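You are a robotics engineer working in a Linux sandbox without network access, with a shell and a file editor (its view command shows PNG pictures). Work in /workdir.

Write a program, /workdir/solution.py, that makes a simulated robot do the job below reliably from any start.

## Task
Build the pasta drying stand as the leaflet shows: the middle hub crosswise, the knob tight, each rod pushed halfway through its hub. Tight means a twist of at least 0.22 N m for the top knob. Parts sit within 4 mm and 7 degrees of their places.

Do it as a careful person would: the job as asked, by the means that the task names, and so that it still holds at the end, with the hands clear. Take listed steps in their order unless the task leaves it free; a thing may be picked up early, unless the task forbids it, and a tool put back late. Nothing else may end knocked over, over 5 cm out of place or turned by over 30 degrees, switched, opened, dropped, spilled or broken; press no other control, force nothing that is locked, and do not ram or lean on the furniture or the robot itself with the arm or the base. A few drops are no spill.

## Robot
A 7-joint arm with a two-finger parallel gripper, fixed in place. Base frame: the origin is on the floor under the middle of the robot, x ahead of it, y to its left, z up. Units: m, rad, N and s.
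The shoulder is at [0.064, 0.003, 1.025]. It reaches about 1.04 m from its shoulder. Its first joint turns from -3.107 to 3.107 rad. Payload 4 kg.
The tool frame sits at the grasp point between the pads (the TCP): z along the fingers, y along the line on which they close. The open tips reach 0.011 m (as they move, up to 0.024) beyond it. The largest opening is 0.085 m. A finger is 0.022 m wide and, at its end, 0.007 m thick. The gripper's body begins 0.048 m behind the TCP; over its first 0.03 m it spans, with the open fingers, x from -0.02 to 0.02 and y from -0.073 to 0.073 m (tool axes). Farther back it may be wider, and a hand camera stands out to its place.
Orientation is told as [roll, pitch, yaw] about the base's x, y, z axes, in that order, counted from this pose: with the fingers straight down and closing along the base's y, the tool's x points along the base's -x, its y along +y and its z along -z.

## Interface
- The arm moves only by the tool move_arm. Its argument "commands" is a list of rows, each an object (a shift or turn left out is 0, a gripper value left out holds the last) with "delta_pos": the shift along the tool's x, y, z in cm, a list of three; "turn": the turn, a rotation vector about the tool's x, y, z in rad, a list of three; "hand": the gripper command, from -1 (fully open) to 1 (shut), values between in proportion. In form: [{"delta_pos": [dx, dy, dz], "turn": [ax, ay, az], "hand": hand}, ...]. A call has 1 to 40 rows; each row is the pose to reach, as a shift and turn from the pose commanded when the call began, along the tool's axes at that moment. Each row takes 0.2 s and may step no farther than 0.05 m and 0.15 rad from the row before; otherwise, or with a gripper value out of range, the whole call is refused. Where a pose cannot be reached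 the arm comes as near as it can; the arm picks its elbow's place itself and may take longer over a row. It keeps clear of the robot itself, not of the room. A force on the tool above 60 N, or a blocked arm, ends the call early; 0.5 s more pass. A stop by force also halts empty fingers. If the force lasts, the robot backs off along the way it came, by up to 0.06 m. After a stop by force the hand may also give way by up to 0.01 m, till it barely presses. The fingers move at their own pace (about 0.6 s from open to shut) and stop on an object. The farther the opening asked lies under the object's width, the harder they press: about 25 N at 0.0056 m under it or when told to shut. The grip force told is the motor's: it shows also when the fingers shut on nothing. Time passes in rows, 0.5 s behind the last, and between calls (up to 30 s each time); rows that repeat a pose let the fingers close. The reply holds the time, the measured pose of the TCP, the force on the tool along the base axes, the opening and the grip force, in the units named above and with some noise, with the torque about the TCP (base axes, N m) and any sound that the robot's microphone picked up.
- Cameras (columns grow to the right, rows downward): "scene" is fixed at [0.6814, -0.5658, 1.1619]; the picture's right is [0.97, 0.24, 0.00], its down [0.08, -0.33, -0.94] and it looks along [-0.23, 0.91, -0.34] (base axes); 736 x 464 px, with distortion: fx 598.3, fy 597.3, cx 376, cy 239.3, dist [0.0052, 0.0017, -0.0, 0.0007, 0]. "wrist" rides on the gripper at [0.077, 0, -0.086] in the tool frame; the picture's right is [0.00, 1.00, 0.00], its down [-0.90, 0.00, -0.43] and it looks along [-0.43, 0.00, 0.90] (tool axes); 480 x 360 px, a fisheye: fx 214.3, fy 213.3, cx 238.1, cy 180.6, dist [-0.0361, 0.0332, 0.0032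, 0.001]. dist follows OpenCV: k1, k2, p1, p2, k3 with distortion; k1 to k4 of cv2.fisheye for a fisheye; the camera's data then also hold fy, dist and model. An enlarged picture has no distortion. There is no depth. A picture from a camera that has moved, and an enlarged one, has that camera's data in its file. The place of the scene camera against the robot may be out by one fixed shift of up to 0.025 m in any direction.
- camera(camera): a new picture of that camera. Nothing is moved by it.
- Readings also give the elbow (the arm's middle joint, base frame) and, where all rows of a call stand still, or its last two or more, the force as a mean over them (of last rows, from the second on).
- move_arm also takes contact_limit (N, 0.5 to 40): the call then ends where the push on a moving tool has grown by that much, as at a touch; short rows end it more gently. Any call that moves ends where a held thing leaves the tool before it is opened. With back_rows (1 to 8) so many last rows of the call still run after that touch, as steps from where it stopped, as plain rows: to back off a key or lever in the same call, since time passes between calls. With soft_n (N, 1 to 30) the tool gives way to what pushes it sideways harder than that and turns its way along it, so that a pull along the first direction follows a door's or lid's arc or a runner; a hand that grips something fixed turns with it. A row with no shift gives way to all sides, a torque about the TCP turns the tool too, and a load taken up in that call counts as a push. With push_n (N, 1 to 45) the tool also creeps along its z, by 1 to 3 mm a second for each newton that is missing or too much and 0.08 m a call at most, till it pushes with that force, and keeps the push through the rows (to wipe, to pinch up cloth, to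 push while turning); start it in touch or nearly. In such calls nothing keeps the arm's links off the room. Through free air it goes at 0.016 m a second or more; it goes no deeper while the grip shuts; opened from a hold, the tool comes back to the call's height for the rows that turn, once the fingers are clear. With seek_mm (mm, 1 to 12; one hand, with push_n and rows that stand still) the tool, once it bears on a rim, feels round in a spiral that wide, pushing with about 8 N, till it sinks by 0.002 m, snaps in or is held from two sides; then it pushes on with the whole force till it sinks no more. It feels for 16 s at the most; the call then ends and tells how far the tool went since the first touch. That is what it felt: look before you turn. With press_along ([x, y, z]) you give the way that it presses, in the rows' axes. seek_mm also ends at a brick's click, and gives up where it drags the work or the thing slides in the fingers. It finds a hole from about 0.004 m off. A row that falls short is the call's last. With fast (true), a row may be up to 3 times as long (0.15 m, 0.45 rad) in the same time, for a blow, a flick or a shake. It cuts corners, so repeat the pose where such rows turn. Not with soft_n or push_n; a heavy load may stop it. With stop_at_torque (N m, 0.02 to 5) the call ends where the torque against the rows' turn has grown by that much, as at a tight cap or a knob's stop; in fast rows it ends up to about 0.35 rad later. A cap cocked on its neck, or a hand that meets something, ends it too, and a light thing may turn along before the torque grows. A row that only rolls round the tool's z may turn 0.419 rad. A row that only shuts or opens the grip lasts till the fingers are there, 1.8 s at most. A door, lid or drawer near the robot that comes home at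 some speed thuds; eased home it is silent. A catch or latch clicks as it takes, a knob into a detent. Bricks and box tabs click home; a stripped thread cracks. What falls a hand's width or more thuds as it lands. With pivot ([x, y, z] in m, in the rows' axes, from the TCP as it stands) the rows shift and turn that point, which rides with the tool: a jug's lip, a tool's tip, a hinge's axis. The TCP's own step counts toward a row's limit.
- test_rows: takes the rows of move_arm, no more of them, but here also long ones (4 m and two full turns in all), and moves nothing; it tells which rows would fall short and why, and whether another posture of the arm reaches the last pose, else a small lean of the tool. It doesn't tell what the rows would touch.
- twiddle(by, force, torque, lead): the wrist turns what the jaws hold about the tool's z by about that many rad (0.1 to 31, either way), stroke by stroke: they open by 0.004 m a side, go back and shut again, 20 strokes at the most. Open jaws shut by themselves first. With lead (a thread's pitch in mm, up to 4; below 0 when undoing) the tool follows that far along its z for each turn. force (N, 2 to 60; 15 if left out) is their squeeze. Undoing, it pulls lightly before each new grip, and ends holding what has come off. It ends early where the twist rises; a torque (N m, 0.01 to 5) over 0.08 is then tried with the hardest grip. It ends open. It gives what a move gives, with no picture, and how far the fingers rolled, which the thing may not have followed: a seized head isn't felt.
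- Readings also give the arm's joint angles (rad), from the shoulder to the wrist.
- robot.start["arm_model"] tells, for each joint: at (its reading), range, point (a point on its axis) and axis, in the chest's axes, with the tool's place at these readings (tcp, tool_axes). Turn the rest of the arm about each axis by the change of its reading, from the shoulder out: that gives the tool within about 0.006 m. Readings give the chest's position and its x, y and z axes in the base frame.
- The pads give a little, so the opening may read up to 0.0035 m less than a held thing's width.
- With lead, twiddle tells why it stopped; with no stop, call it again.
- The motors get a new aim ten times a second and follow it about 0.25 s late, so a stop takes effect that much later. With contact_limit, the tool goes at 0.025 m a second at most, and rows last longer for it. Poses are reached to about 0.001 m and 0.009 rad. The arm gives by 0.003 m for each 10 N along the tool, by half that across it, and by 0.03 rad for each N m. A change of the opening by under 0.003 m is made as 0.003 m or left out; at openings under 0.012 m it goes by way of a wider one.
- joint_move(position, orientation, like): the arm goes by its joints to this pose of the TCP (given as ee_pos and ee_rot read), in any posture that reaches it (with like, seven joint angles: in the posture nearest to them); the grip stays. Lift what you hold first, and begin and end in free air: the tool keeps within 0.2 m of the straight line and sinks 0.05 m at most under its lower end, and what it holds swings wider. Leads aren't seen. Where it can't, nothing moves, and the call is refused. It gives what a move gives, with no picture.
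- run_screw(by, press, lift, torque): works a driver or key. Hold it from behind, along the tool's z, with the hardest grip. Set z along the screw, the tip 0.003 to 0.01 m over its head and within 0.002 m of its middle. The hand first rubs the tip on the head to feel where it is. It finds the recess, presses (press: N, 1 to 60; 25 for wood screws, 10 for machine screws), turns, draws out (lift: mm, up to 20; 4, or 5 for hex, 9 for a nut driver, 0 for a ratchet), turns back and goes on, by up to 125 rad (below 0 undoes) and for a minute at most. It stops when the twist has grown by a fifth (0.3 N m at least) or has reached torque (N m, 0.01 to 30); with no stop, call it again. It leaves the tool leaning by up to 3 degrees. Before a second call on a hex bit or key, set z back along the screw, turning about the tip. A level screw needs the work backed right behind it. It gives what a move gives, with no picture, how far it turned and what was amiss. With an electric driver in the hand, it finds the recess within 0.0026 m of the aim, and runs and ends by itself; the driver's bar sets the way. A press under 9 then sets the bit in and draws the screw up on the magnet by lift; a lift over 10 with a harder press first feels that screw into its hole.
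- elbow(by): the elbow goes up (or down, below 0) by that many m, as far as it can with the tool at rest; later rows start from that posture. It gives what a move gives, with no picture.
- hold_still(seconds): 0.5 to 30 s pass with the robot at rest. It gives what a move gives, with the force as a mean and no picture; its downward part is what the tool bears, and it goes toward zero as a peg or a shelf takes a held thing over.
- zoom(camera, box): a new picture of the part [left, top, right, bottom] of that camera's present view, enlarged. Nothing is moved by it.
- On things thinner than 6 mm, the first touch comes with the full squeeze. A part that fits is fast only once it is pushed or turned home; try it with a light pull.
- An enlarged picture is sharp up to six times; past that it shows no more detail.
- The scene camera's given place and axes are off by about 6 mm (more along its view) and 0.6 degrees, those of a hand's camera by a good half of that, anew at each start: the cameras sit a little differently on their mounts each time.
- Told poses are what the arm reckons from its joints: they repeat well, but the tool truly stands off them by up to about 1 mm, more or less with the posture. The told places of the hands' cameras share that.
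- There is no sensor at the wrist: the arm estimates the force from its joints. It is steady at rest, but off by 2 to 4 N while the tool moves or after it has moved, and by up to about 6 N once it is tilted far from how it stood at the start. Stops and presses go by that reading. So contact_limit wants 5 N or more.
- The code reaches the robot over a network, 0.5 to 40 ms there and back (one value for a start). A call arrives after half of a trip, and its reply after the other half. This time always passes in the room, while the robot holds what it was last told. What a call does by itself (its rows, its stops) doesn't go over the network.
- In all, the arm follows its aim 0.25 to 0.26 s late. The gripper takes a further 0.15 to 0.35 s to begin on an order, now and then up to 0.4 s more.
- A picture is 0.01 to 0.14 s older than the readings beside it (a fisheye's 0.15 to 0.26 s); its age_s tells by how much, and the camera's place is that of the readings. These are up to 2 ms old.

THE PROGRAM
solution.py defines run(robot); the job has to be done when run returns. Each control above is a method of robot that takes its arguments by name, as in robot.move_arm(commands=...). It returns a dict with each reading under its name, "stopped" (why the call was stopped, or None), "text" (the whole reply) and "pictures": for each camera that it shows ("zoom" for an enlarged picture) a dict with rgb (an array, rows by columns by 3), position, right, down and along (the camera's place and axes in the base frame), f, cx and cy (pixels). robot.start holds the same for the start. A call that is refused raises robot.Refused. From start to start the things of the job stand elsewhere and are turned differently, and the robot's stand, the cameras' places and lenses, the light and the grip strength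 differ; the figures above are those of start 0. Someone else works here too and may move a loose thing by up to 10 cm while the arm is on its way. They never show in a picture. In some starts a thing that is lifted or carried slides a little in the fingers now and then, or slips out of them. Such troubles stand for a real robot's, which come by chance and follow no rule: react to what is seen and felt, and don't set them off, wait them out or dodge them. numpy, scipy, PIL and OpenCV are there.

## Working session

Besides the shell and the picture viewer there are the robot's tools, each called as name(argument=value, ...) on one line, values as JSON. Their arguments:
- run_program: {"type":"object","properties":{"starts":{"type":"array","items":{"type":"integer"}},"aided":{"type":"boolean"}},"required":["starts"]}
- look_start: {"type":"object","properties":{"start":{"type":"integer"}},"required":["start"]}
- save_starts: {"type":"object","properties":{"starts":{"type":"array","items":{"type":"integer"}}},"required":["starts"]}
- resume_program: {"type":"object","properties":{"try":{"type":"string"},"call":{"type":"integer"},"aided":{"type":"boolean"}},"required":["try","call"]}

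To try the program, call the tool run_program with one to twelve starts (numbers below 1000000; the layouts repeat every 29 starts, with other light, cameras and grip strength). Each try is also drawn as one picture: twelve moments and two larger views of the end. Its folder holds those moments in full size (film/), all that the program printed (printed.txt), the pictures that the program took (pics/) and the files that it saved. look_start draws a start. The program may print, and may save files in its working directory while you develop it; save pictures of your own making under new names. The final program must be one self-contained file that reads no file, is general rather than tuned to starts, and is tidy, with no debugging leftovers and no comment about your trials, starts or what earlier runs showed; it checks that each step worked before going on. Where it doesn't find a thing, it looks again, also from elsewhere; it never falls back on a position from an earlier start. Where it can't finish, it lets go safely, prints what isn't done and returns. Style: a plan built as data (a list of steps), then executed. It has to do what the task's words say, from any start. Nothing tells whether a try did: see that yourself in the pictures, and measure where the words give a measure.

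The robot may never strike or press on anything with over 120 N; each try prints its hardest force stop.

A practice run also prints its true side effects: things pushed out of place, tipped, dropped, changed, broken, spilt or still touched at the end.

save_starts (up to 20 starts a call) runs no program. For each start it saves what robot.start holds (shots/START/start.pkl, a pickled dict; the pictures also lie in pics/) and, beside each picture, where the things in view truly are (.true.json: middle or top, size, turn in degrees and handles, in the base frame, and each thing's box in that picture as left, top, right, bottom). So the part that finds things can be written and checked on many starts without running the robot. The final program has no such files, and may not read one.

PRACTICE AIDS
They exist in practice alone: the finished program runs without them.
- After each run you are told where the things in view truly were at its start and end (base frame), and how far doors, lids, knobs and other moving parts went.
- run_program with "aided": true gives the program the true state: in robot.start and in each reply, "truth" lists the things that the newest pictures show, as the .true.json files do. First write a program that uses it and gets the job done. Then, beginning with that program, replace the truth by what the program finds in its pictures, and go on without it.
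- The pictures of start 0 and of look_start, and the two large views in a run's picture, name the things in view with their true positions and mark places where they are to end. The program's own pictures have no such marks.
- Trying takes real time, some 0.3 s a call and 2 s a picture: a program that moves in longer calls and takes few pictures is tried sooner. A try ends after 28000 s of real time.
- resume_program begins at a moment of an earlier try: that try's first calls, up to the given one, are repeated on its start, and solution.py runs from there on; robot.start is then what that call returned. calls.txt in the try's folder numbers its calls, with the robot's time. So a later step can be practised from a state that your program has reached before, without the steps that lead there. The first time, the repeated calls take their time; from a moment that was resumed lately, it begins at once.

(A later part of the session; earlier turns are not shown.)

```bash
cd /workdir && cat src/i_hand.py
```

```text
# ---------------------------------------------------------------- handling parts

DEPTHS = (0.012, 0.016, 0.020, 0.024)
MANNERS = {"collar": dict(leans=(0.35, 0.5, 0.2), depths=DEPTHS),
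           "hub": dict(leans=(0.35, 0.5, 0.2), depths=DEPTHS),
           "knob": dict(leans=(0, 0.15, 0.35), depths=(0.010, 0.014, 0.018)),
           "rod": dict(leans=(0.44, 0.6, 0.28), depths=(0.012, 0.014), offsets=(0.02,))}
ANY_LEAN = (0, 0.18, -0.18, 0.35, -0.35, 0.5, -0.5, 0.6, 0.7, -0.7, 0.87, -0.87)
ANY_MANNER = dict.fromkeys(SIZE, dict(leans=ANY_LEAN, depths=(0.004, 0.008, *DEPTHS)))
ANY_MANNER["rod"] = dict(leans=(0, 0.18, 0.44), depths=(0.008, 0.012, 0.016, 0.019, 0.0205),
                         offsets=(0, 0.03, -0.03, 0.055, -0.055, 0.09, -0.09, 0.12, -0.12))
IN_GRIP = np.array([0.003, 0.0015, 0.003, 0.005, 0.08, 0.005])


class Hand(Scout):
    """Takes parts and lets them go. A function ways(grasp) tells where a part so held can go."""

    def __init__(self, robot):
        super().__init__(robot)
        self.chance = np.random.default_rng(0)

    def choose(self, parts, manner, ways):
        """The best grasp, of any of the parts, that leaves a way to go on; or None."""
        grasps = [grasp for part in parts for grasp in self.room.grasps(part, **manner)
                  if part not in self.room.loose or not self.room.is_covered(part)]
        best, least = None, np.inf
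        for grasp in sorted(grasps, key=lambda grasp: grasp.cost):
            if grasp.cost < least:
                cost = grasp.cost + min((way.cost for way in ways(grasp)), default=np.inf)
                if cost < least:
                    best, least = grasp, cost
        return best

    def open_ways(self, ways):
        """The ways that the held part can go, the best first."""
        arm, room = self.arm, self.room
        grasp = Grasp(0, room.held, arm.pose, room.hold, arm.width, arm.width + SLACK)
        return sorted((way for way in ways(grasp) if way.cost < np.inf),
                      key=lambda way: way.cost + arm.effort(way.poses[0]) / 2)

    def best_way(self, ways):
        return next(iter(self.open_ways(ways)), None)

    def feel(self, shift, limit=6, step=0.003):
        """Shifts the tool slowly; tells whether it met nothing."""
        free = self.arm.shift(shift, step, contact_limit=limit)
        self.mind_grip()
        return free

    def close_on(self, grasp):
        """Goes down from the hover onto a part and grips it."""
        arm, room = self.arm, self.room
        arm.follow([grasp.pose], 0.006, contact_limit=8)
        if norm(arm.pose[:3] - grasp.pose[:3]) < 0.003:
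            arm.open_to(0)
            if -0.005 < arm.width - grasp.width < 0.003:
                miss = inverse(arm.place) @ tool_frame(grasp.pose)
                room.forget(grasp.part)
                room.held = grasp.part
                room.hold = frame(miss[:3, 3] * (X + Z), turn_of(miss) * Y) @ grasp.hold
                return
            arm.open_to(grasp.opening)
        arm.follow([backed(arm.pose, HOVER)])
        if grasp.part in room.loose:
            room.forget(grasp.part)
        raise Trouble("the fingers did not close on the part")

    def grip(self, parts, manner, ways):
        """Grips one of the parts that parts() lists, after a look from just above it.

        Tells whether any of them can be gripped in this manner.
        """
        arm, seen = self.arm, None
        for _ in range(10):
            grasp = seen and self.choose([seen], manner, ways) or self.choose(parts(), manner, ways)
            if not grasp:
                return False
            hover = backed(grasp.pose, HOVER)
            is_near = grasp.part is seen and arm.effort(hover) < 0.06
            if abs(arm.width - grasp.opening) > 0.003:
                arm.open_to(grasp.opening)
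            self.go(hover)
            if is_near:
                self.close_on(grasp)
                return True
            seen = grasp.part if self.look_again(grasp.part) else None
        raise Trouble("the part keeps moving")

    def lift(self):
        """Lifts the held part: off the post, or straight up, or else back along the fingers."""
        arm, room = self.arm, self.room
        offset = placed(arm.place, room.hold[:3, 3]) - room.foot.position
        is_on_post = norm(offset[:2]) < 0.008
        goal = shifted(arm.pose, (STUD_TOP + 0.025 - offset[2] if is_on_post else 0.045) * Z)
        gaps = room.clearance([(arm.pose + goal) / 2, goal], arm.width, room.obstacles(), room.load)
        arm.follow([goal if is_on_post or gaps.min() > 0.005 else backed(arm.pose, HOVER)], 0.02)
        self.mind_grip()

    def measure_hold(self):
        """Measures how the part lies in the fingers."""
        arm, room = self.arm, self.room
        arm.rest()
        self.mind_grip()
        others, part, axes = room.in_sight(room.held), room.held, arm.place[:3, :3]
        view = self.camera.close_up(part.corners, 0.014)
        slid = [part.moved(shift, pitch * axes[:, 1]) for pitch in (0, -0.25, 0.25)
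                for shift in grid(0.006, 0.006, axes.T[::2])]
        self.note_hold([(guess, fit(guess, view, IN_GRIP, others, axes)) for guess in slid])

    def measure_rod_hold(self, hub=None):
        """Measures how a rod lies in the fingers; a hub near its tip corrects the scene camera."""
        arm, room = self.arm, self.room
        arm.rest()
        self.mind_grip()
        others, rod, axes = room.in_sight(room.held), room.held, arm.place[:3, :3]
        freedom = dict(spread=IN_GRIP * [1, 1, 1, 1, 0.4, 1], others=others, axes=axes)
        views, guesses = [self.camera.close_up(self.camera.rod_in_view(rod), 0.02)], [rod]
        if self.scene.is_calibrated:
            side = self.scene.close_up(np.vstack([rod.corners, (hub or rod).corners]), 0.025)
            if hub and fit(hub, side, STILL, room.in_sight(), reach=0.003,
                           mount_spread=[0.001] * 3 + [0] * 3) < 0.6:
                side.mount = self.scene.mount
            tipped = [rod.moved(depth * axes[:, 2], pitch * axes[:, 1])
                      for depth in np.arange(-1, 3) * 0.006 for pitch in np.arange(-8, 9) * 0.05]
            guesses += [guess for guess in distinct_rods(tipped, side, **freedom)
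                        if looks_wooden(guess, side, others)][:3]
            if len(guesses) > 1:
                views.append(side)
        self.note_hold([best_fit(guess.slides(0.005, 5), views, **freedom) for guess in guesses])

    def note_hold(self, fits):
        """Takes the best of some fits for the held part; the farther it has slid, the worse."""
        held = self.room.held
        merits = [score - 10 * norm(part.position - held.position)
                  - 0.2 * norm(turn_of(part.place @ inverse(held.place))) for part, score in fits]
        part, score = fits[np.argmax(merits)]
        if score < 0.55:
            raise Unclear
        self.room.hold = inverse(self.arm.place) @ part.place

    def release(self, away=HOVER):
        """Opens the fingers a little and draws them back; gives the part, where it was let go."""
        arm, room = self.arm, self.room
        part, room.held = room.held, None
        part.place = arm.place @ room.hold
        arm.open_to(arm.width + SLACK)
        arm.follow([backed(arm.pose, away)], 0.02)
        return part

    def resting_places(self, grasp):
        """The ways to put a part down: best a rod on the rack, and others upright on the board."""
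        arm, room, kind, hold = self.arm, self.room, grasp.part.kind, grasp.hold
        places = [slot @ frame(turn=flip * np.pi * X)
                  for slot in room.rack for flip in (0, 1) if kind == "rod"]
        upright = hold[:3, 2] if abs(hold[1, 2]) < 0.7 else hold[:3, 0]
        leans = wrap(np.arctan2(upright[0], -upright[2]) + np.arange(4) * QUARTER)
        leans, headings = leans[np.abs(leans) < 1.2], np.arange(-2, 3) * np.pi / 4
        for spot, lean, heading in itertools.product(room.free_spots(grasp.part), leans, headings):
            turn = (tool_frame([0, 0, 0, arm.azimuth(spot) + heading, 0, lean]) @ hold)[:3, :3]
            height = np.abs(turn[2]) @ SIZE[kind]
            if height < 0.1:
                places.append(frame(spot + height / 2 * Z, turn))
        others = room.in_sight(grasp.part)
        for place, drop in itertools.product(places, (0.001, 0.004, 0.012)):
            pose = shifted(arm.pose_of(place @ inverse(hold)), drop * Z)
            poses = [shifted(pose, 0.03 * Z), pose, backed(pose, HOVER)]
            fitness = {"rod": not room.is_astray(Thing(kind, place)),
                       "knob": place[2, 2]}.get(kind, abs(place[2, 2]))
            cost = 5 * (1 - fitness) + 200 * drop + room.strain(poses, grasp)
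            if cost < np.inf and room.clearance(pose, 0, others, (kind, hold)) > 0.004:
                yield Way(cost, place, poses)

    def set_down(self, is_handy=bool):
        """Puts the held part down where is_handy(part) holds, or else at any of the best places."""
        kind = self.room.held.kind
        measure = self.measure_rod_hold if kind == "rod" else self.measure_hold
        with contextlib.suppress(Unclear):
            measure()
        ways = self.open_ways(self.resting_places)
        if not ways:
            raise Trouble("there is no place to put the part")
        best = [way for way in ways if way.cost < ways[0].cost + 0.3]
        way = next((way for way in ways if is_handy(Thing(kind, way.place))),
                   best[self.chance.integers(len(best))])
        self.go(way.poses[0])
        self.feel(way.poses[1][:3] - self.arm.pose[:3])
        self.room.loose.append(self.release())

    def fetch(self, kind, ways):
        """Gets a part into the hand so that it has a way to go on, turning it over if need be."""
        room = self.room

        def parts():
            return [part for part in room.loose if part.kind == kind]

        def strays():
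            return [part for part in parts() if room.is_astray(part)]

        manners = [(MANNERS[kind], ways), (ANY_MANNER[kind], self.resting_places)]
        for _ in range(4):
            if room.held and room.held.kind == kind and self.best_way(ways):
                return
            if room.held:
                self.set_down(lambda part: self.choose([part], MANNERS[kind], ways))
            self.search([kind])
            if not any(self.grip(some, *manner) for some in (strays, parts) for manner in manners):
                break
            self.lift()
        for part in parts():
            room.forget(part)
        raise Trouble(f"no {kind} can be taken")
```

```bash
cd /workdir && cat src/j_job.py
```

```text
# ---------------------------------------------------------------- the job

STACK = ["collar", "hub", "collar", "hub", "collar", "hub", "knob"]
KNOB_LEVEL = len(STACK) - 1
HOLES = [(f"{which} rod of the {name} hub", level, side)
         for name, level in (("lowest", 1), ("middle", 3), ("top", 5))
         for which, side in (("first", 1), ("second", -1))]
KNOB_TORQUE, KNOB_LEAD = 0.35, 1.25
ROD_PLAY = 0.0012
ROD_RISES = (0, 0.0015, -0.0015, 0.003, -0.003)
ROLLS = (0, 0.18, -0.18, 0.35, -0.35)
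STROKE_MANNER = dict(leans=(0.44, 0.6, 0.28, 0.1), depths=(0.008,), rolls=ROLLS,
                     offsets=(-0.11, -0.12, -0.09, -0.07, -0.05, -0.03, -0.01, 0.01))
ASIDE = [(0, 0), (0, 0), (1, 0), (-1, 0), (0, 1), (0, -1)]
TRIES = 12


def seat_height(level):
    heights = [SIZE[kind][2] for kind in STACK[:level + 1]]
    return SOCKET_TOP + sum(heights) - heights[-1] / 2


class Job(Hand):
    """The steps of the plan, each with its check. Every step can be begun anew after a Trouble."""

    def __init__(self, robot):
        super().__init__(robot)
        self.is_tight = False
        self.begun = {}                     # the levels and holes that a part has been brought to

    # ---- getting ready

    def survey(self):
        room = self.room
        if not room.tops:
            self.find_stand()
        self.search(COUNT)
        self.calibrate_scene()
        room.rack = [rod.place.copy() for rod in room.loose if rod.kind == "rod"]
        room.fixtures[1:] = [Thing("rails", place) for place in room.rack]
        if room.rack:
            self.face_foot(min(room.rack, key=lambda slot: norm(slot[:3, 3] - room.foot.position)))

    def face_foot(self, slot):
        """Picks the post's face for the lowest hub, so that its rods do not hang over the rack."""
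        foot = self.room.foot
        yaw = heading_of(foot.place[:3, 0])
        wanted = heading_of(slot[:3, 2]) + QUARTER
        foot.place = frame(foot.position, (yaw + round((wanted - yaw) / QUARTER) * QUARTER) * Z)

    def is_surveyed(self):
        return self.room.missing(STACK[0]) < COUNT[STACK[0]]

    # ---- collars and hubs

    def seats(self, level, grasp):
        """The ways to bring a part onto the post: a pose to look from, the entry, and the end."""
        arm, room, kind = self.arm, self.room, STACK[level]
        half = SIZE[kind][2] / 2
        if kind == "knob":
            yaws, end = np.arange(12) * np.pi / 6, STUD_TOP - 0.007 + half
        else:
            yaws = QUARTER * (np.arange(4) if kind == "collar" else np.array([0, 2]) + level // 2)
            end = max(seat_height(level) + 0.001, POST_TOP - 0.012 - half)
        for yaw in yaws:
            place = room.foot.place @ frame(end * Z, yaw * Z)
            if (place @ inverse(grasp.hold))[2, 2] > -0.5:
                return
            last = arm.pose_of(place @ inverse(grasp.hold))
            entry = shifted(last, (STUD_TOP + 0.005 + half - end) * Z)
            poses = [shifted(entry, 0.003 * Z - 0.06 * toward(entry[3])), entry, last]
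            if abs(last[4]) < 0.3 and -0.2 < last[5] < 1:
                yield Way(room.strain(poses, grasp), place, poses)

    def put_on_post(self, level):
        """Leads a part over the top of the post; the hand still holds it then."""
        arm, room, kind = self.arm, self.room, STACK[level]
        ways = partial(self.seats, level)
        rim, depth = (STUD_TOP, 0.005) if kind == "knob" else (POST_TOP, 0.008)
        for aside in ASIDE:
            self.fetch(kind, ways)
            self.go(self.best_way(ways).poses[0])
            self.measure_hold()
            self.measure_stand()
            way = self.best_way(ways)
            if not way:
                continue
            self.begun[level] = way.place
            self.go(way.poses[1])
            bottom = placed(room.hold, -SIZE[kind][2] / 2 * Z)
            mouth = placed(room.foot.place, [*np.multiply(aside, 0.0015), rim])
            if self.feel(mouth + 0.004 * Z - placed(arm.place, bottom)):
                arm.aim(bottom, mouth + 0.004 * Z)
                self.feel(-(0.004 + depth) * Z, step=0.002)
                if placed(arm.place, bottom)[2] < mouth[2] - depth + 0.002:
                    self.feel((way.poses[2][2] - arm.pose[2]) * Z, limit=8, step=0.005)
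                    return
            arm.shift((way.poses[1][2] - arm.pose[2]) * Z)
        raise Trouble("the part does not go onto the post")

    def add_to_stack(self, level, away):
        """Leaves a part on the post, unless one was lost just there: that is looked for first."""
        room, kind = self.room, STACK[level]
        if not (level in self.begun and room.missing(kind)):
            self.put_on_post(level)
            self.release(away)
        place = self.begun.pop(level)
        room.stack.append(Thing(kind, frame(room.foot.position + seat_height(level) * Z,
                                            place[:3, :3])))

    def find_on_post(self, part):
        """Looks whether a part hangs above its seat; it then counts as loose again."""
        room = self.room
        room_above = room.foot.position[2] + STUD_TOP + 0.02 - part.position[2]
        guesses = [part.moved(height * Z) for height in np.arange(0.006, room_above, 0.006)]
        view = self.camera.close_up([guesses[0].position, guesses[-1].position], 0.04)
        found, score = best_fit(guesses, view, [0.002, 0.002, 0.005, 0.1, 0.1, 0.2],
                                room.in_sight())
        if score > 0.7:
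            room.loose.append(found)

    def thread(self, level):
        room = self.room
        if len(room.stack) > level and not self.is_seated(level):
            self.find_on_post(room.stack.pop())
        if len(room.stack) == level:
            self.add_to_stack(level, HOVER)

    def is_seated(self, level):
        room, part = self.room, self.room.stack[level]
        for _ in itertools.islice(self.sights(part.position, 0.2, 0.6, room.in_sight()), 3):
            found = part.moved()
            score = fit(found, self.camera.close_up(part.position, 0.045),
                        [0.0015, 0.0015, 0.003, 0.01, 0.01, 0.05], room.in_sight(part))
            if score > 0.6 and norm(found.position - part.position) < 0.003:
                return True
        return False

    # ---- the knob

    def knob_approach(self):
        """Poses that lead the fingers down round the knob, as upright as the reach lets them."""
        arm = self.arm
        point = self.room.stack[KNOB_LEVEL].position + 0.014 * Z
        poses = [np.r_[point, arm.azimuth(point), 0, lean] for lean in np.arange(0, 0.2, 0.005)]
        last = next((pose for pose in poses if arm.ease(pose)[0] > 0.03), poses[-1])
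        return [last + np.r_[rise * Z, 0, 0, lean] for rise, lean in ((0.045, 0.22), (0, 0))]

    def turn_knob(self):
        """Turns the knob on by some turns, if the fingers find it; notes whether it resists."""
        arm, (above, around) = self.arm, self.knob_approach()
        if norm(arm.pose[:3] - around[:3]) > 0.015:
            arm.open_to(SIZE["knob"][0] + SLACK)
            self.go(above)
        arm.follow([around], 0.01)
        arm.aim(0 * Z, around[:3])
        arm.open_to(0)
        if arm.width < SIZE["knob"][0] - 0.005:
            self.room.stack.pop()
            arm.open_to(SIZE["knob"][0] + SLACK)
            arm.follow([above])
            raise Trouble("the knob is not on the post")
        arm.read(self.robot.twiddle(by=31, force=15, torque=KNOB_TORQUE, lead=KNOB_LEAD))
        self.is_tight = "torque" in (arm.stopped or "")
        arm.unwind()

    def screw_knob(self):
        if len(self.room.stack) == KNOB_LEVEL:
            self.add_to_stack(KNOB_LEVEL, 0)
        for _ in range(6):
            self.turn_knob()
            if self.is_tight:
                break
        self.arm.follow(self.knob_approach()[:1])
        self.overlook(self.arm.azimuth(self.arm.pose))

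    def is_knob_tight(self):
        if self.is_tight and not self.is_seated(KNOB_LEVEL):
            raise StandMoved
        return self.is_tight

    # ---- rods

    def hole(self, level, side):
        return placed(self.room.stack[level].place, side * HOLE_OFFSET * X)

    def entries(self, level, side, grasp):
        """The ways to bring a rod through a hole: a pose to look from, the entry, and the end."""
        arm, room = self.arm, self.room
        hole, hub = self.hole(level, side), room.stack[level]
        for sign, roll in itertools.product((1, -1), ROLLS):
            ahead = sign * hub.place[:3, 1]
            place = rod_frame(hole - SIZE["rod"][2] / 2 * ahead, ahead) @ frame(turn=roll * Z)
            pose = arm.pose_of(place @ inverse(grasp.hold))
            poses = [shifted(pose, depth * ahead + rise * Z)
                     for depth, rise in ((-0.046, 0.075), (-0.036, 0), (0.018, 0))]
            shows_hub = 0.2 < pose[5] < 0.8 and norm(hole - pose[:3]) < 0.145
            if shows_hub and room.clearance(poses, grasp.width, room.obstacles(grasp.part, hub),
                                            ("rod", grasp.hold)).min() > 0.002:
                yield Way(2 * abs(roll) + room.strain(poses, grasp), place, poses)

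    def measure_hub(self, level):
        """The hub of a level as it is seen from here, or None."""
        hub = self.room.stack[level]
        found, score = best_fit([hub.moved(turn=yaw * Z) for yaw in np.arange(-2, 3) * 0.05],
                                self.camera.close_up(hub.corners, 0.01),
                                [0.003, 0.003, 0, 0, 0, 0.05], self.room.in_sight(hub))
        return found if score > 0.5 else None

    def is_hub_still(self, level):
        hub = self.room.stack[level]
        if self.camera.shows(hub.corners).sum() < 4:
            return True
        found = self.measure_hub(level)
        return bool(found) and norm(found.position - hub.position) < 0.003

    def push_rod(self, level, shift):
        """Pushes the held rod along; takes the push back if the rod sticks or the stand gives."""
        before = self.arm.pose[:3]
        has_slid = self.feel(shift, step=0.004) and self.is_hub_still(level)
        if not has_slid:
            self.feel(before - self.arm.pose[:3], limit=10)
        return has_slid

    def has_entered(self, level, side, ahead):
        """Whether the held rod goes in under the hub's red top, as far as that is to be seen."""
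        room, hole = self.room, self.hole(level, side)
        view = self.camera.close_up(hole, 0.04)
        before = hole + SIZE["rod"][0] / 2 * Z - 0.025 * ahead
        top = hole + SIZE["hub"][2] / 2 * Z - 0.015 * ahead + grid(0.002, 0.002)
        top = top[view.shows(top + 0.001 * Z, room.in_sight(room.held, room.stack[level]))]
        red = sample(view.tints["red"], view.pixels(np.vstack([before, top]))[None])[0]
        return len(top) < 3 or np.median(red[1:]) > red[0] + 0.35

    def rod_in_hole(self, level, side, offset):
        """A rod with its middle at an offset from a hole; it droops if that is outside the hub."""
        ahead, width = self.room.stack[level].place[:3, 1], SIZE["hub"][1]
        along = offset @ ahead
        inside = np.clip((SIZE["rod"][2] + width) / 2 - abs(along), 0.01, width)
        droop = ROD_PLAY / inside * np.sign(along) * (abs(along) > width / 2)
        borne = np.sign(along) * (width - inside) / 2
        return Thing("rod", rod_frame(self.hole(level, side), ahead) @ frame(borne * Z, droop * Y)
                     @ frame((along - borne) * Z))

    def leave_rod(self, level, side):
        offset = self.release().position - self.hole(level, side)
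        self.room.rods[level, side] = self.rod_in_hole(level, side, offset)

    def bring_rod(self, level, side):
        """Brings a rod before its hole, measuring the hub and the hold; gives the way in."""
        ways = partial(self.entries, level, side)
        self.fetch("rod", ways)
        self.go(self.best_way(ways).poses[0])
        hub, found = self.room.stack[level], self.measure_hub(level)
        if not found:
            raise StandMoved
        hub.place = found.place
        for _ in range(2):
            self.measure_rod_hold(hub)
            way = self.best_way(ways)
            if not way:
                raise Trouble("the rod has slid too far in the fingers")
            self.go(way.poses[1])
        return way

    def start_rod(self, level, side):
        """Leads a rod's tip into its hole, and lets it rest there."""
        arm, room = self.arm, self.room
        for rise in ROD_RISES:
            way = self.bring_rod(level, side)
            tip, ahead = placed(room.hold, ROD_ENDS[1] * Z), way.place[:3, 2]
            arm.aim(tip, self.hole(level, side) - 0.024 * ahead + rise * Z)
            self.begun[level, side] = way.place
            if (self.push_rod(level, 0.014 * ahead) and self.push_rod(level, 0.012 * ahead)
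                    and self.has_entered(level, side, ahead)):
                self.push_rod(level, 0.016 * ahead)
                return self.leave_rod(level, side)
            arm.follow([way.poses[1]], 0.005)
        self.set_down()
        raise Trouble("the rod does not go into its hole")

    def find_in_hole(self, level, side):
        """Looks whether a rod that has got lost is in a hole, and how far."""
        room, hole = self.room, self.hole(level, side)
        for _ in itertools.islice(self.sights(hole, 0.36, 0.2, room.in_sight()), 2):
            guesses = [self.rod_in_hole(level, side, along * room.stack[level].place[:3, 1])
                       for along in np.arange(-0.155, 0.16, 0.01)]
            view = self.camera.close_up([guesses[0].position, guesses[-1].position], 0.1)
            rod, score = best_fit(guesses, view, [0.001, 0.001, 0.005, 0.02, 0.02, 0],
                                  room.in_sight(), axes=guesses[0].place[:3, :3])
            if score > 0.7:
                room.rods[level, side] = rod
                return

    def strokes(self, level, side, grasp):
        """The ways to level a rod and push it toward its middle; the longer ones cost less."""
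        hole, place = self.hole(level, side), tool_frame(grasp.pose) @ grasp.hold
        ahead = self.room.stack[level].place[:3, 1]
        ahead = ahead * np.sign(ahead @ place[:3, 2])
        along = (place[:3, 3] - hole) @ ahead
        first = self.arm.pose_of(rod_frame(hole + along * ahead, ahead) @ inverse(grasp.hold))
        for share in (1, 0.8, 0.65, 0.5, 0.35):
            last = shifted(first, -share * along * ahead)
            strain = self.room.strain([first, (first + last) / 2, last, backed(last, HOVER)], grasp)
            yield Way((share < 1) + 3 * (1 - share) + strain, place, [first, last])

    def stroke(self, level, side):
        """Grips a rod anew and pushes it on, as far toward its middle as the hand can."""
        arm, room = self.arm, self.room
        ways = partial(self.strokes, level, side)
        if not self.grip(lambda: [rod for hole, rod in room.rods.items() if hole == (level, side)],
                         STROKE_MANNER, ways):
            raise Trouble("the rod cannot be gripped")
        way = self.best_way(ways)
        if way:
            arm.follow([way.poses[0]])
            for pose in along_path(way.poses, 0.045)[1:]:
                if not self.push_rod(level, pose[:3] - arm.pose[:3]):
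                    break
        self.leave_rod(level, side)

    def off_centre(self, level, side):
        rod = self.room.rods[level, side]
        return abs((rod.position - self.hole(level, side)) @ rod.axis)

    def fit_rod(self, level, side, slack):
        room = self.room
        if (level, side) not in room.rods and (level, side) in self.begun and room.missing("rod"):
            self.find_in_hole(level, side)
        if (level, side) not in room.rods:
            self.start_rod(level, side)
        for _ in range(4):
            if self.off_centre(level, side) > slack:
                self.stroke(level, side)

    def is_centred(self, level, side, slack):
        """Looks at an end of the rod; a rod that is not to be seen counts as lost."""
        rod = self.room.rods[level, side]
        ends = sorted(rod.points_along(ROD_ENDS), key=lambda end: norm(end - self.arm.pose[:3]))
        tours = [itertools.islice(self.sights(end, 0.2, 0.35, [rod]), 2) for end in ends]
        is_near = norm(ends[0] - self.arm.pose[:3]) < 0.1
        for _ in itertools.chain([None] * int(is_near), *tours):
            if self.measure_end(rod):
                return self.off_centre(level, side) <= slack
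        self.room.forget(rod)
        return False

    # ---- the end

    def withdraw(self):
        if self.room.held:
            self.set_down()
        if self.room.tops:
            self.overlook(self.arm.azimuth(self.room.foot.position))
        self.arm.open_to(0.085)

    def is_clear(self):
        return self.room.clearance(self.arm.pose, self.arm.width, self.room.obstacles())[0] > 0.03

    def carry_out(self, step):
        """Does a step till its check passes; tells whether it did."""
        has_moved, self.arm.barred = False, []
        for attempt in range(TRIES):
            try:
                if attempt % 3 == 2 and self.room.held:
                    self.set_down()
                if has_moved:
                    self.find_stand_again()
                    has_moved = False
                step.action(self, *step.arguments)
                if step.check(self, *step.arguments):
                    return True
            except (Trouble, self.robot.Refused) as trouble:
                print(f"{step.what}: {trouble}")
                has_moved |= isinstance(trouble, StandMoved)
        return False


Step = namedtuple("Step", "what action check arguments")
PLAN = [
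    Step("find the foot and the parts", Job.survey, Job.is_surveyed, ()),
    Step("put the first collar on the post", Job.thread, Job.is_seated, (0,)),
    Step("put the lowest hub on the post", Job.thread, Job.is_seated, (1,)),
    Step("put the second collar on the post", Job.thread, Job.is_seated, (2,)),
    Step("put the middle hub on the post, crosswise", Job.thread, Job.is_seated, (3,)),
    Step("put the third collar on the post", Job.thread, Job.is_seated, (4,)),
    Step("put the top hub on the post", Job.thread, Job.is_seated, (5,)),
    Step("screw the knob on, tight", Job.screw_knob, Job.is_knob_tight, ()),
    *[Step(f"push the {name} halfway through", Job.fit_rod, Job.is_centred, (level, side, 0.002))
      for name, level, side in HOLES],
    *[Step(f"see that the {name} has stayed put", Job.fit_rod, Job.is_centred, (level, side, 0.003))
      for name, level, side in HOLES],
    Step("draw the hand clear", Job.withdraw, Job.is_clear, ()),
]


def run(robot):
    job = Job(robot)
    for number, step in enumerate(PLAN):
        if not job.carry_out(step):
            job.carry_out(PLAN[-1])
            print("Not done: " + "; ".join(left.what for left in PLAN[number:-1] or PLAN[-1:]))
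            return
    print("The stand is built.")
```

```bash
cd /workdir && cat src/g_room.py
```

```text
# ---------------------------------------------------------------- camera and room

HOVER = 0.055
SLACK = 0.014
COUNT = {"collar": 3, "hub": 3, "knob": 1, "rod": 6}
Grasp = namedtuple("Grasp", "cost part pose hold width opening")
Way = namedtuple("Way", "cost place poses")


class Trouble(Exception):
    """Something did not work out; the step can be tried again."""


class Unclear(Trouble):
    def __str__(self):
        return "the held part is not to be made out"


class NoWay(Trouble):
    def __str__(self):
        return "there is no clear way"


class StandMoved(Trouble):
    def __str__(self):
        return "the stand is not where it was"


class Camera:
    """Takes pictures with the hand camera, once the arm is at rest."""

    name = "wrist"

    def __init__(self, robot, arm):
        picture = robot.start["pictures"][self.name]
        axes = Rotation.from_matrix(np.c_[picture["right"], picture["down"], picture["along"]])
        self.robot, self.arm, self.first, self.lens = robot, arm, picture, Lens(picture)
        self.mount = inverse(arm.place) @ frame(picture["position"], axes.as_matrix())

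    def wide(self):
        self.arm.rest()
        picture = self.robot.camera(camera=self.name)["pictures"][self.name]
        return View(picture, self.arm.place, self.mount, self.arm.width)

    def close_up(self, points, margin):
        """An enlarged view of these points and a margin (m) around them."""
        self.arm.rest()
        local = placed(inverse(self.arm.place @ self.mount), np.atleast_2d(points))
        pixels, spare = self.lens.pixels(local), margin * self.lens.focal / norm(local)[:, None]
        low = np.clip((pixels - spare).min(0), 0, self.lens.size)
        high = np.clip((pixels + spare).max(0), 0, self.lens.size)
        half = np.maximum((high - low) / 2, self.lens.size.min() / 10).astype(int)
        middle = np.clip((low + high) / 2, half, self.lens.size - half).astype(int)
        box = np.r_[middle - half, middle + half].tolist()
        picture = self.robot.zoom(camera=self.name, box=box)["pictures"]["zoom"]
        return View(picture, self.arm.place, self.mount, self.arm.width)

    def shows(self, points, others=()):
        """Which of the points a picture from here would show."""
        return View(self.first, self.arm.place, self.mount, self.arm.width).shows(points, others)

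    def rod_in_view(self, rod, others=()):
        """The points along a rod that a picture from here would show, or else its middle."""
        points = rod.points_along(ALONG_ROD)
        seen = self.shows(points, others)
        return points[seen] if seen.any() else rod.position[None]

    def pose_for(self, target, distance, heading, lean, above):
        """The tool pose that shows a target at a distance, an angle above the picture's middle."""
        pose = np.array([0, 0, 0, heading, 0, lean])
        place = tool_frame(pose) @ self.mount
        sight = np.cos(above) * place[:3, 2] - np.sin(above) * place[:3, 1]
        return self.arm.unwound(shifted(pose, target - distance * sight - place[:3, 3]))


class SceneCamera(Camera):
    """The fixed camera, which sees from the side what the hand camera sees only from above."""

    name, is_calibrated = "scene", False

    @property
    def mount(self):
        return inverse(self.arm.place) @ self.place

    @mount.setter
    def mount(self, mount):
        self.place = self.arm.place @ mount


class Room:
    """Where everything is, and how the hand gets about between it."""

    def __init__(self, arm):
        self.arm = arm
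        self.foot = self.board = self.leaflet = None
        self.tops = []                      # the board and the table
        self.fixtures = [Thing("robot", frame(arm.shoulder))]
        self.loose, self.stack, self.rods = [], [], {}
        self.rack = []                      # where the rods lay at first
        self.held = self.hold = None        # the part in the hand, and its place in the tool frame

    @property
    def load(self):
        return self.held and (self.held.kind, self.hold)

    def in_sight(self, *but):
        """Everything that may hide something else."""
        if self.held:
            self.held.place = self.arm.place @ self.hold
        things = [self.foot, self.leaflet, self.held, *self.loose, *self.stack, *self.rods.values()]
        return [thing for thing in things if thing and thing not in but]

    def obstacles(self, *but):
        return self.in_sight(self.held, *but) + self.fixtures

    def missing(self, kind):
        """How many parts of a kind are nowhere known."""
        return COUNT[kind] - sum(thing.kind == kind for thing in self.in_sight())

    def forget(self, part):
        self.loose = [thing for thing in self.loose if thing is not part]
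        self.rods = {hole: rod for hole, rod in self.rods.items() if rod is not part}

    def is_vacant(self, point):
        """Whether no known collar, hub or knob is at a point."""
        return all(part.distance(point) > 0.008
                   for part in self.loose + self.stack if part.kind != "rod")

    def is_near_board(self, point):
        return self.board.distance(point) < 0.2

    def is_over_board(self, thing):
        """Whether it is over the board, and well off the strips of table along its sides."""
        offset = np.abs(placed(inverse(self.board.place), thing.position)[:2])
        return (offset < BOARD[:2] / 2 - [0, 0.05]).all()

    def is_astray(self, part):
        """Whether it is a rod in none of the rack's slots, or another part right at the foot."""
        if part.kind != "rod":
            return norm((part.position - self.foot.position)[:2]) < 0.105
        points = part.points_along([-0.07, 0.07])
        return min((Thing("rod", slot).distance(points).max() for slot in self.rack), default=0) > 0

    def is_covered(self, part):
        """Whether a rod is in the way of lifting the part."""
        middles, radii = part_balls(part.kind)
        above = placed(part.place, middles)[:, None] + np.outer(np.arange(1, 6) * 0.008, Z)
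        return any(thing.distance(above).min() < radii[0] - 0.002
                   for thing in self.in_sight(part) if thing.kind == "rod")

    def may_lie(self, rod, doubt):
        """Whether a rod has room at its place near the board, give or take a doubt (m)."""
        points = rod.points_along(ALONG_ROD[1:-1])
        gap = min(thing.distance(points).min() for thing in self.in_sight() + [self.board])
        table = self.board.position[2] - BOARD[2]
        return (self.board.distance(points).min() < 0.25
                and min(gap, rod.position[2] - table) > SIZE["rod"][0] / 2 - doubt)

    def settle(self, rod):
        """Lays a rod that is nearly flat on a top onto it."""
        for height in np.add(self.rest_heights(rod.position), SIZE["rod"][0] / 2):
            if np.abs(rod.points_along(ROD_ENDS)[:, 2] - height).max() < 0.004:
                rod.place = rod_frame([*rod.position[:2], height], rod.axis * (X + Y))

    def rest_heights(self, spot):
        """The heights of the tops that a part near a spot may rest on."""
        level, heights = self.foot.position[2], []
        if self.board.distance(spot * [1, 1, 0] + level * Z) < 0.03:
            heights.append(level)
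        if (np.abs(placed(inverse(self.board.place), spot)[:2]) > BOARD[:2] / 2 - 0.04).any():
            heights.append(level - BOARD[2])
        if norm((spot - self.foot.position)[:2]) < 0.1:
            heights.append(level + DISC_TOP)
        if any(Thing("rod", slot).distance(spot) < 0.02 for slot in self.rack):
            heights.append(level + RACK_HEIGHT + SIZE["rod"][0] / 2)
        return heights

    def move_stand(self, place):
        """Notes that the foot, with all that it carries, is at a new place."""
        change = place @ inverse(self.foot.place)
        for thing in [self.foot, *self.stack, *self.rods.values()]:
            thing.place = change @ thing.place

    def clearance(self, poses, width, things, load=None):
        """The gap between things and the arm at each pose; load is a kind and its hold."""
        frames = tool_frame(np.atleast_2d(poses))
        middles, radii = hand_balls(width)
        if load:
            load_middles, load_radii = part_balls(load[0])
            middles, radii = np.r_[middles, placed(load[1], load_middles)], np.r_[radii, load_radii]
        points = middles @ frames[:, :3, :3].transpose(0, 2, 1) + frames[:, None, :3, 3]
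        _, elbow, wrist = self.arm.posture(frames)
        points = np.concatenate([points, np.linspace(wrist, elbow, 6, axis=1)], axis=1)
        radii = np.r_[radii, np.full(6, 0.055)]
        gaps = [(thing.distance(points) - radii).min(1) for thing in things]
        return np.min(gaps, axis=0) if gaps else np.full(len(frames), np.inf)

    def gaps(self, poses):
        """The room around the arm, with its present opening and load, at each pose."""
        return self.clearance(poses, self.arm.width, self.obstacles() + self.tops, self.load)

    def detours(self, start, goal):
        """Lists of poses to pass on the way, the shortest first."""
        top = self.foot.position[2] + STUD_TOP
        ways = [[]]
        for height in np.arange(min(start[2], goal[2]) + 0.02, top + 0.15, 0.035):
            first, last = (shifted(pose, max(height - pose[2], 0) * Z) for pose in (start, goal))
            ways += [[first], [last], [first, last]]
            for heading, radius in itertools.product(np.arange(10) * np.pi / 5, (0.16, 0.24)):
                spot = self.foot.position + radius * toward(heading)
                for share in (0, 0.5, 1):
                    aside = np.r_[spot[:2], height, start[3:] + share * (goal[3:] - start[3:])]
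                    ways += [[aside], [first, aside, last]]
        return sorted(ways, key=lambda way: norm(np.diff([start, *way, goal], axis=0)[:, :3]).sum())

    def route(self, goal):
        """Poses that lead the hand, and what it holds, clear of everything to a goal."""
        start = self.arm.pose
        ends = self.gaps([start, goal])
        least_ease = min(0, *self.arm.ease([start, goal]))
        for (margin, strain), way in itertools.product(((0.02, 0.02), (0.006, 0.02), (0.006, 0.5)),
                                                       self.detours(start, goal)):
            for step, turn in ((0.08, 0.5), (0.012, 0.06)):
                path = along_path([start, *way, goal], step, turn)
                gone = norm(path[:, None, :3] - np.array([start, goal])[:, :3])
                near_ends = np.maximum(ends - 0.003 + 0.1 * gone, np.minimum(ends, 0.003) - 0.0005)
                needed = np.minimum(margin, near_ends.min(1))
                is_strained = self.arm.ease(path).min() < least_ease - strain
                if is_strained or (self.gaps(path) < needed).any():
                    break
            else:
                return [*way, goal]
        raise NoWay

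    def grasps(self, part, leans, depths, offsets=(0,), rolls=(0,)):
        """The free ways to take a part; the first lean, depth and offset are the best.

        The part's middle, or a point of a rod an offset from it along the hand's heading, comes
        to lie a depth beyond the TCP. In its hold, a rod points ahead, and a block points up.
        Rods near the foot cost less, as the rods in the stand will soon hang over them.
        """
        if part.kind in ("knob", "rod") and abs(part.axis[2]) > 0.9:
            sides = [(toward(heading), SIZE[part.kind][0]) for heading in np.arange(6) * np.pi / 6]
        elif part.kind in ("knob", "rod"):
            sides = [(unit(np.cross(part.axis, Z)), SIZE[part.kind][0])]
        else:
            sides = [(axis, width) for axis, width in zip(part.place[:3, :3].T, SIZE[part.kind])
                     if abs(axis[2]) < 0.6]
        others = self.obstacles(part)
        later = 30 * norm(part.position - self.foot.position) * (part.kind == "rod")
        for (across, width), sign in itertools.product(sides, (1, -1)):
            heading, slope = heading_of(sign * across) + QUARTER, -np.arcsin(sign * across[2])
            flip = part.axis @ {"rod": toward(heading), "knob": part.axis}.get(part.kind, Z) < 0
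            place = part.place @ frame(turn=flip * np.pi * X)
            ahead = place[:3, 2] * (part.kind == "rod")
            for lean, offset, depth, roll in itertools.product(leans, offsets, depths, rolls):
                turn = [heading, slope + roll, lean + np.arcsin(ahead[2])]
                pose = self.arm.unwound(backed(np.r_[part.position + offset * ahead, turn], depth))
                floor = self.clearance(pose, width, self.tops)[0]
                if floor < (0.003 if depth < depths[-1] else 0.0008):
                    continue
                approach = along_path([backed(pose, HOVER), pose], 0.012)
                ease = self.arm.ease(approach).min()
                for spare in (0.018, 0.009) if ease > 0 else ():
                    opening = min(width + spare, 0.085)
                    room = self.clearance(approach, opening, others).min()
                    if room > 0.002:
                        cost = (2 * abs(lean - leans[0]) + 40 * abs(depth - depths[0])
                                + 10 * abs(offset - offsets[0]) + 3 * abs(roll) + 15 * width
                                + 2 * max(0.2 - ease, 0) - 60 * min(room, spare / 2)
                                + self.arm.effort(pose) + later)
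                        hold = inverse(tool_frame(pose)) @ place
                        yield Grasp(cost, part, pose, hold, width, opening)
                        break

    def strain(self, poses, grasp):
        """A cost for the joints and the hand coming near their bounds; infinite beyond them."""
        ease = self.arm.ease(poses).min()
        things = self.obstacles(grasp.part) + self.tops
        room = ease > 0 and self.clearance(poses, grasp.opening, things).min()
        return 2 * max(0.2 - ease, 0) + 30 * max(0.012 - room, 0) if room > 0.002 else np.inf

    def free_spots(self, but):
        """Points on the board with room around them, at several distances from the robot."""
        spots = grid(BOARD[0] / 2, 0.02)
        is_inside = (np.abs(spots[:, :2]) < BOARD[:2] / 2 - 0.04).all(1)
        spots = placed(self.board.place, spots[is_inside])
        room = np.min([thing.distance(spots + 0.015 * Z) for thing in self.obstacles(but)], axis=0)
        far = norm((spots - self.arm.shoulder)[:, :2])
        return [spots[np.argmin(np.abs(far - wanted) - 2 * np.minimum(room, 0.09))]
                for wanted in (0.48, 0.57, 0.66)]
```

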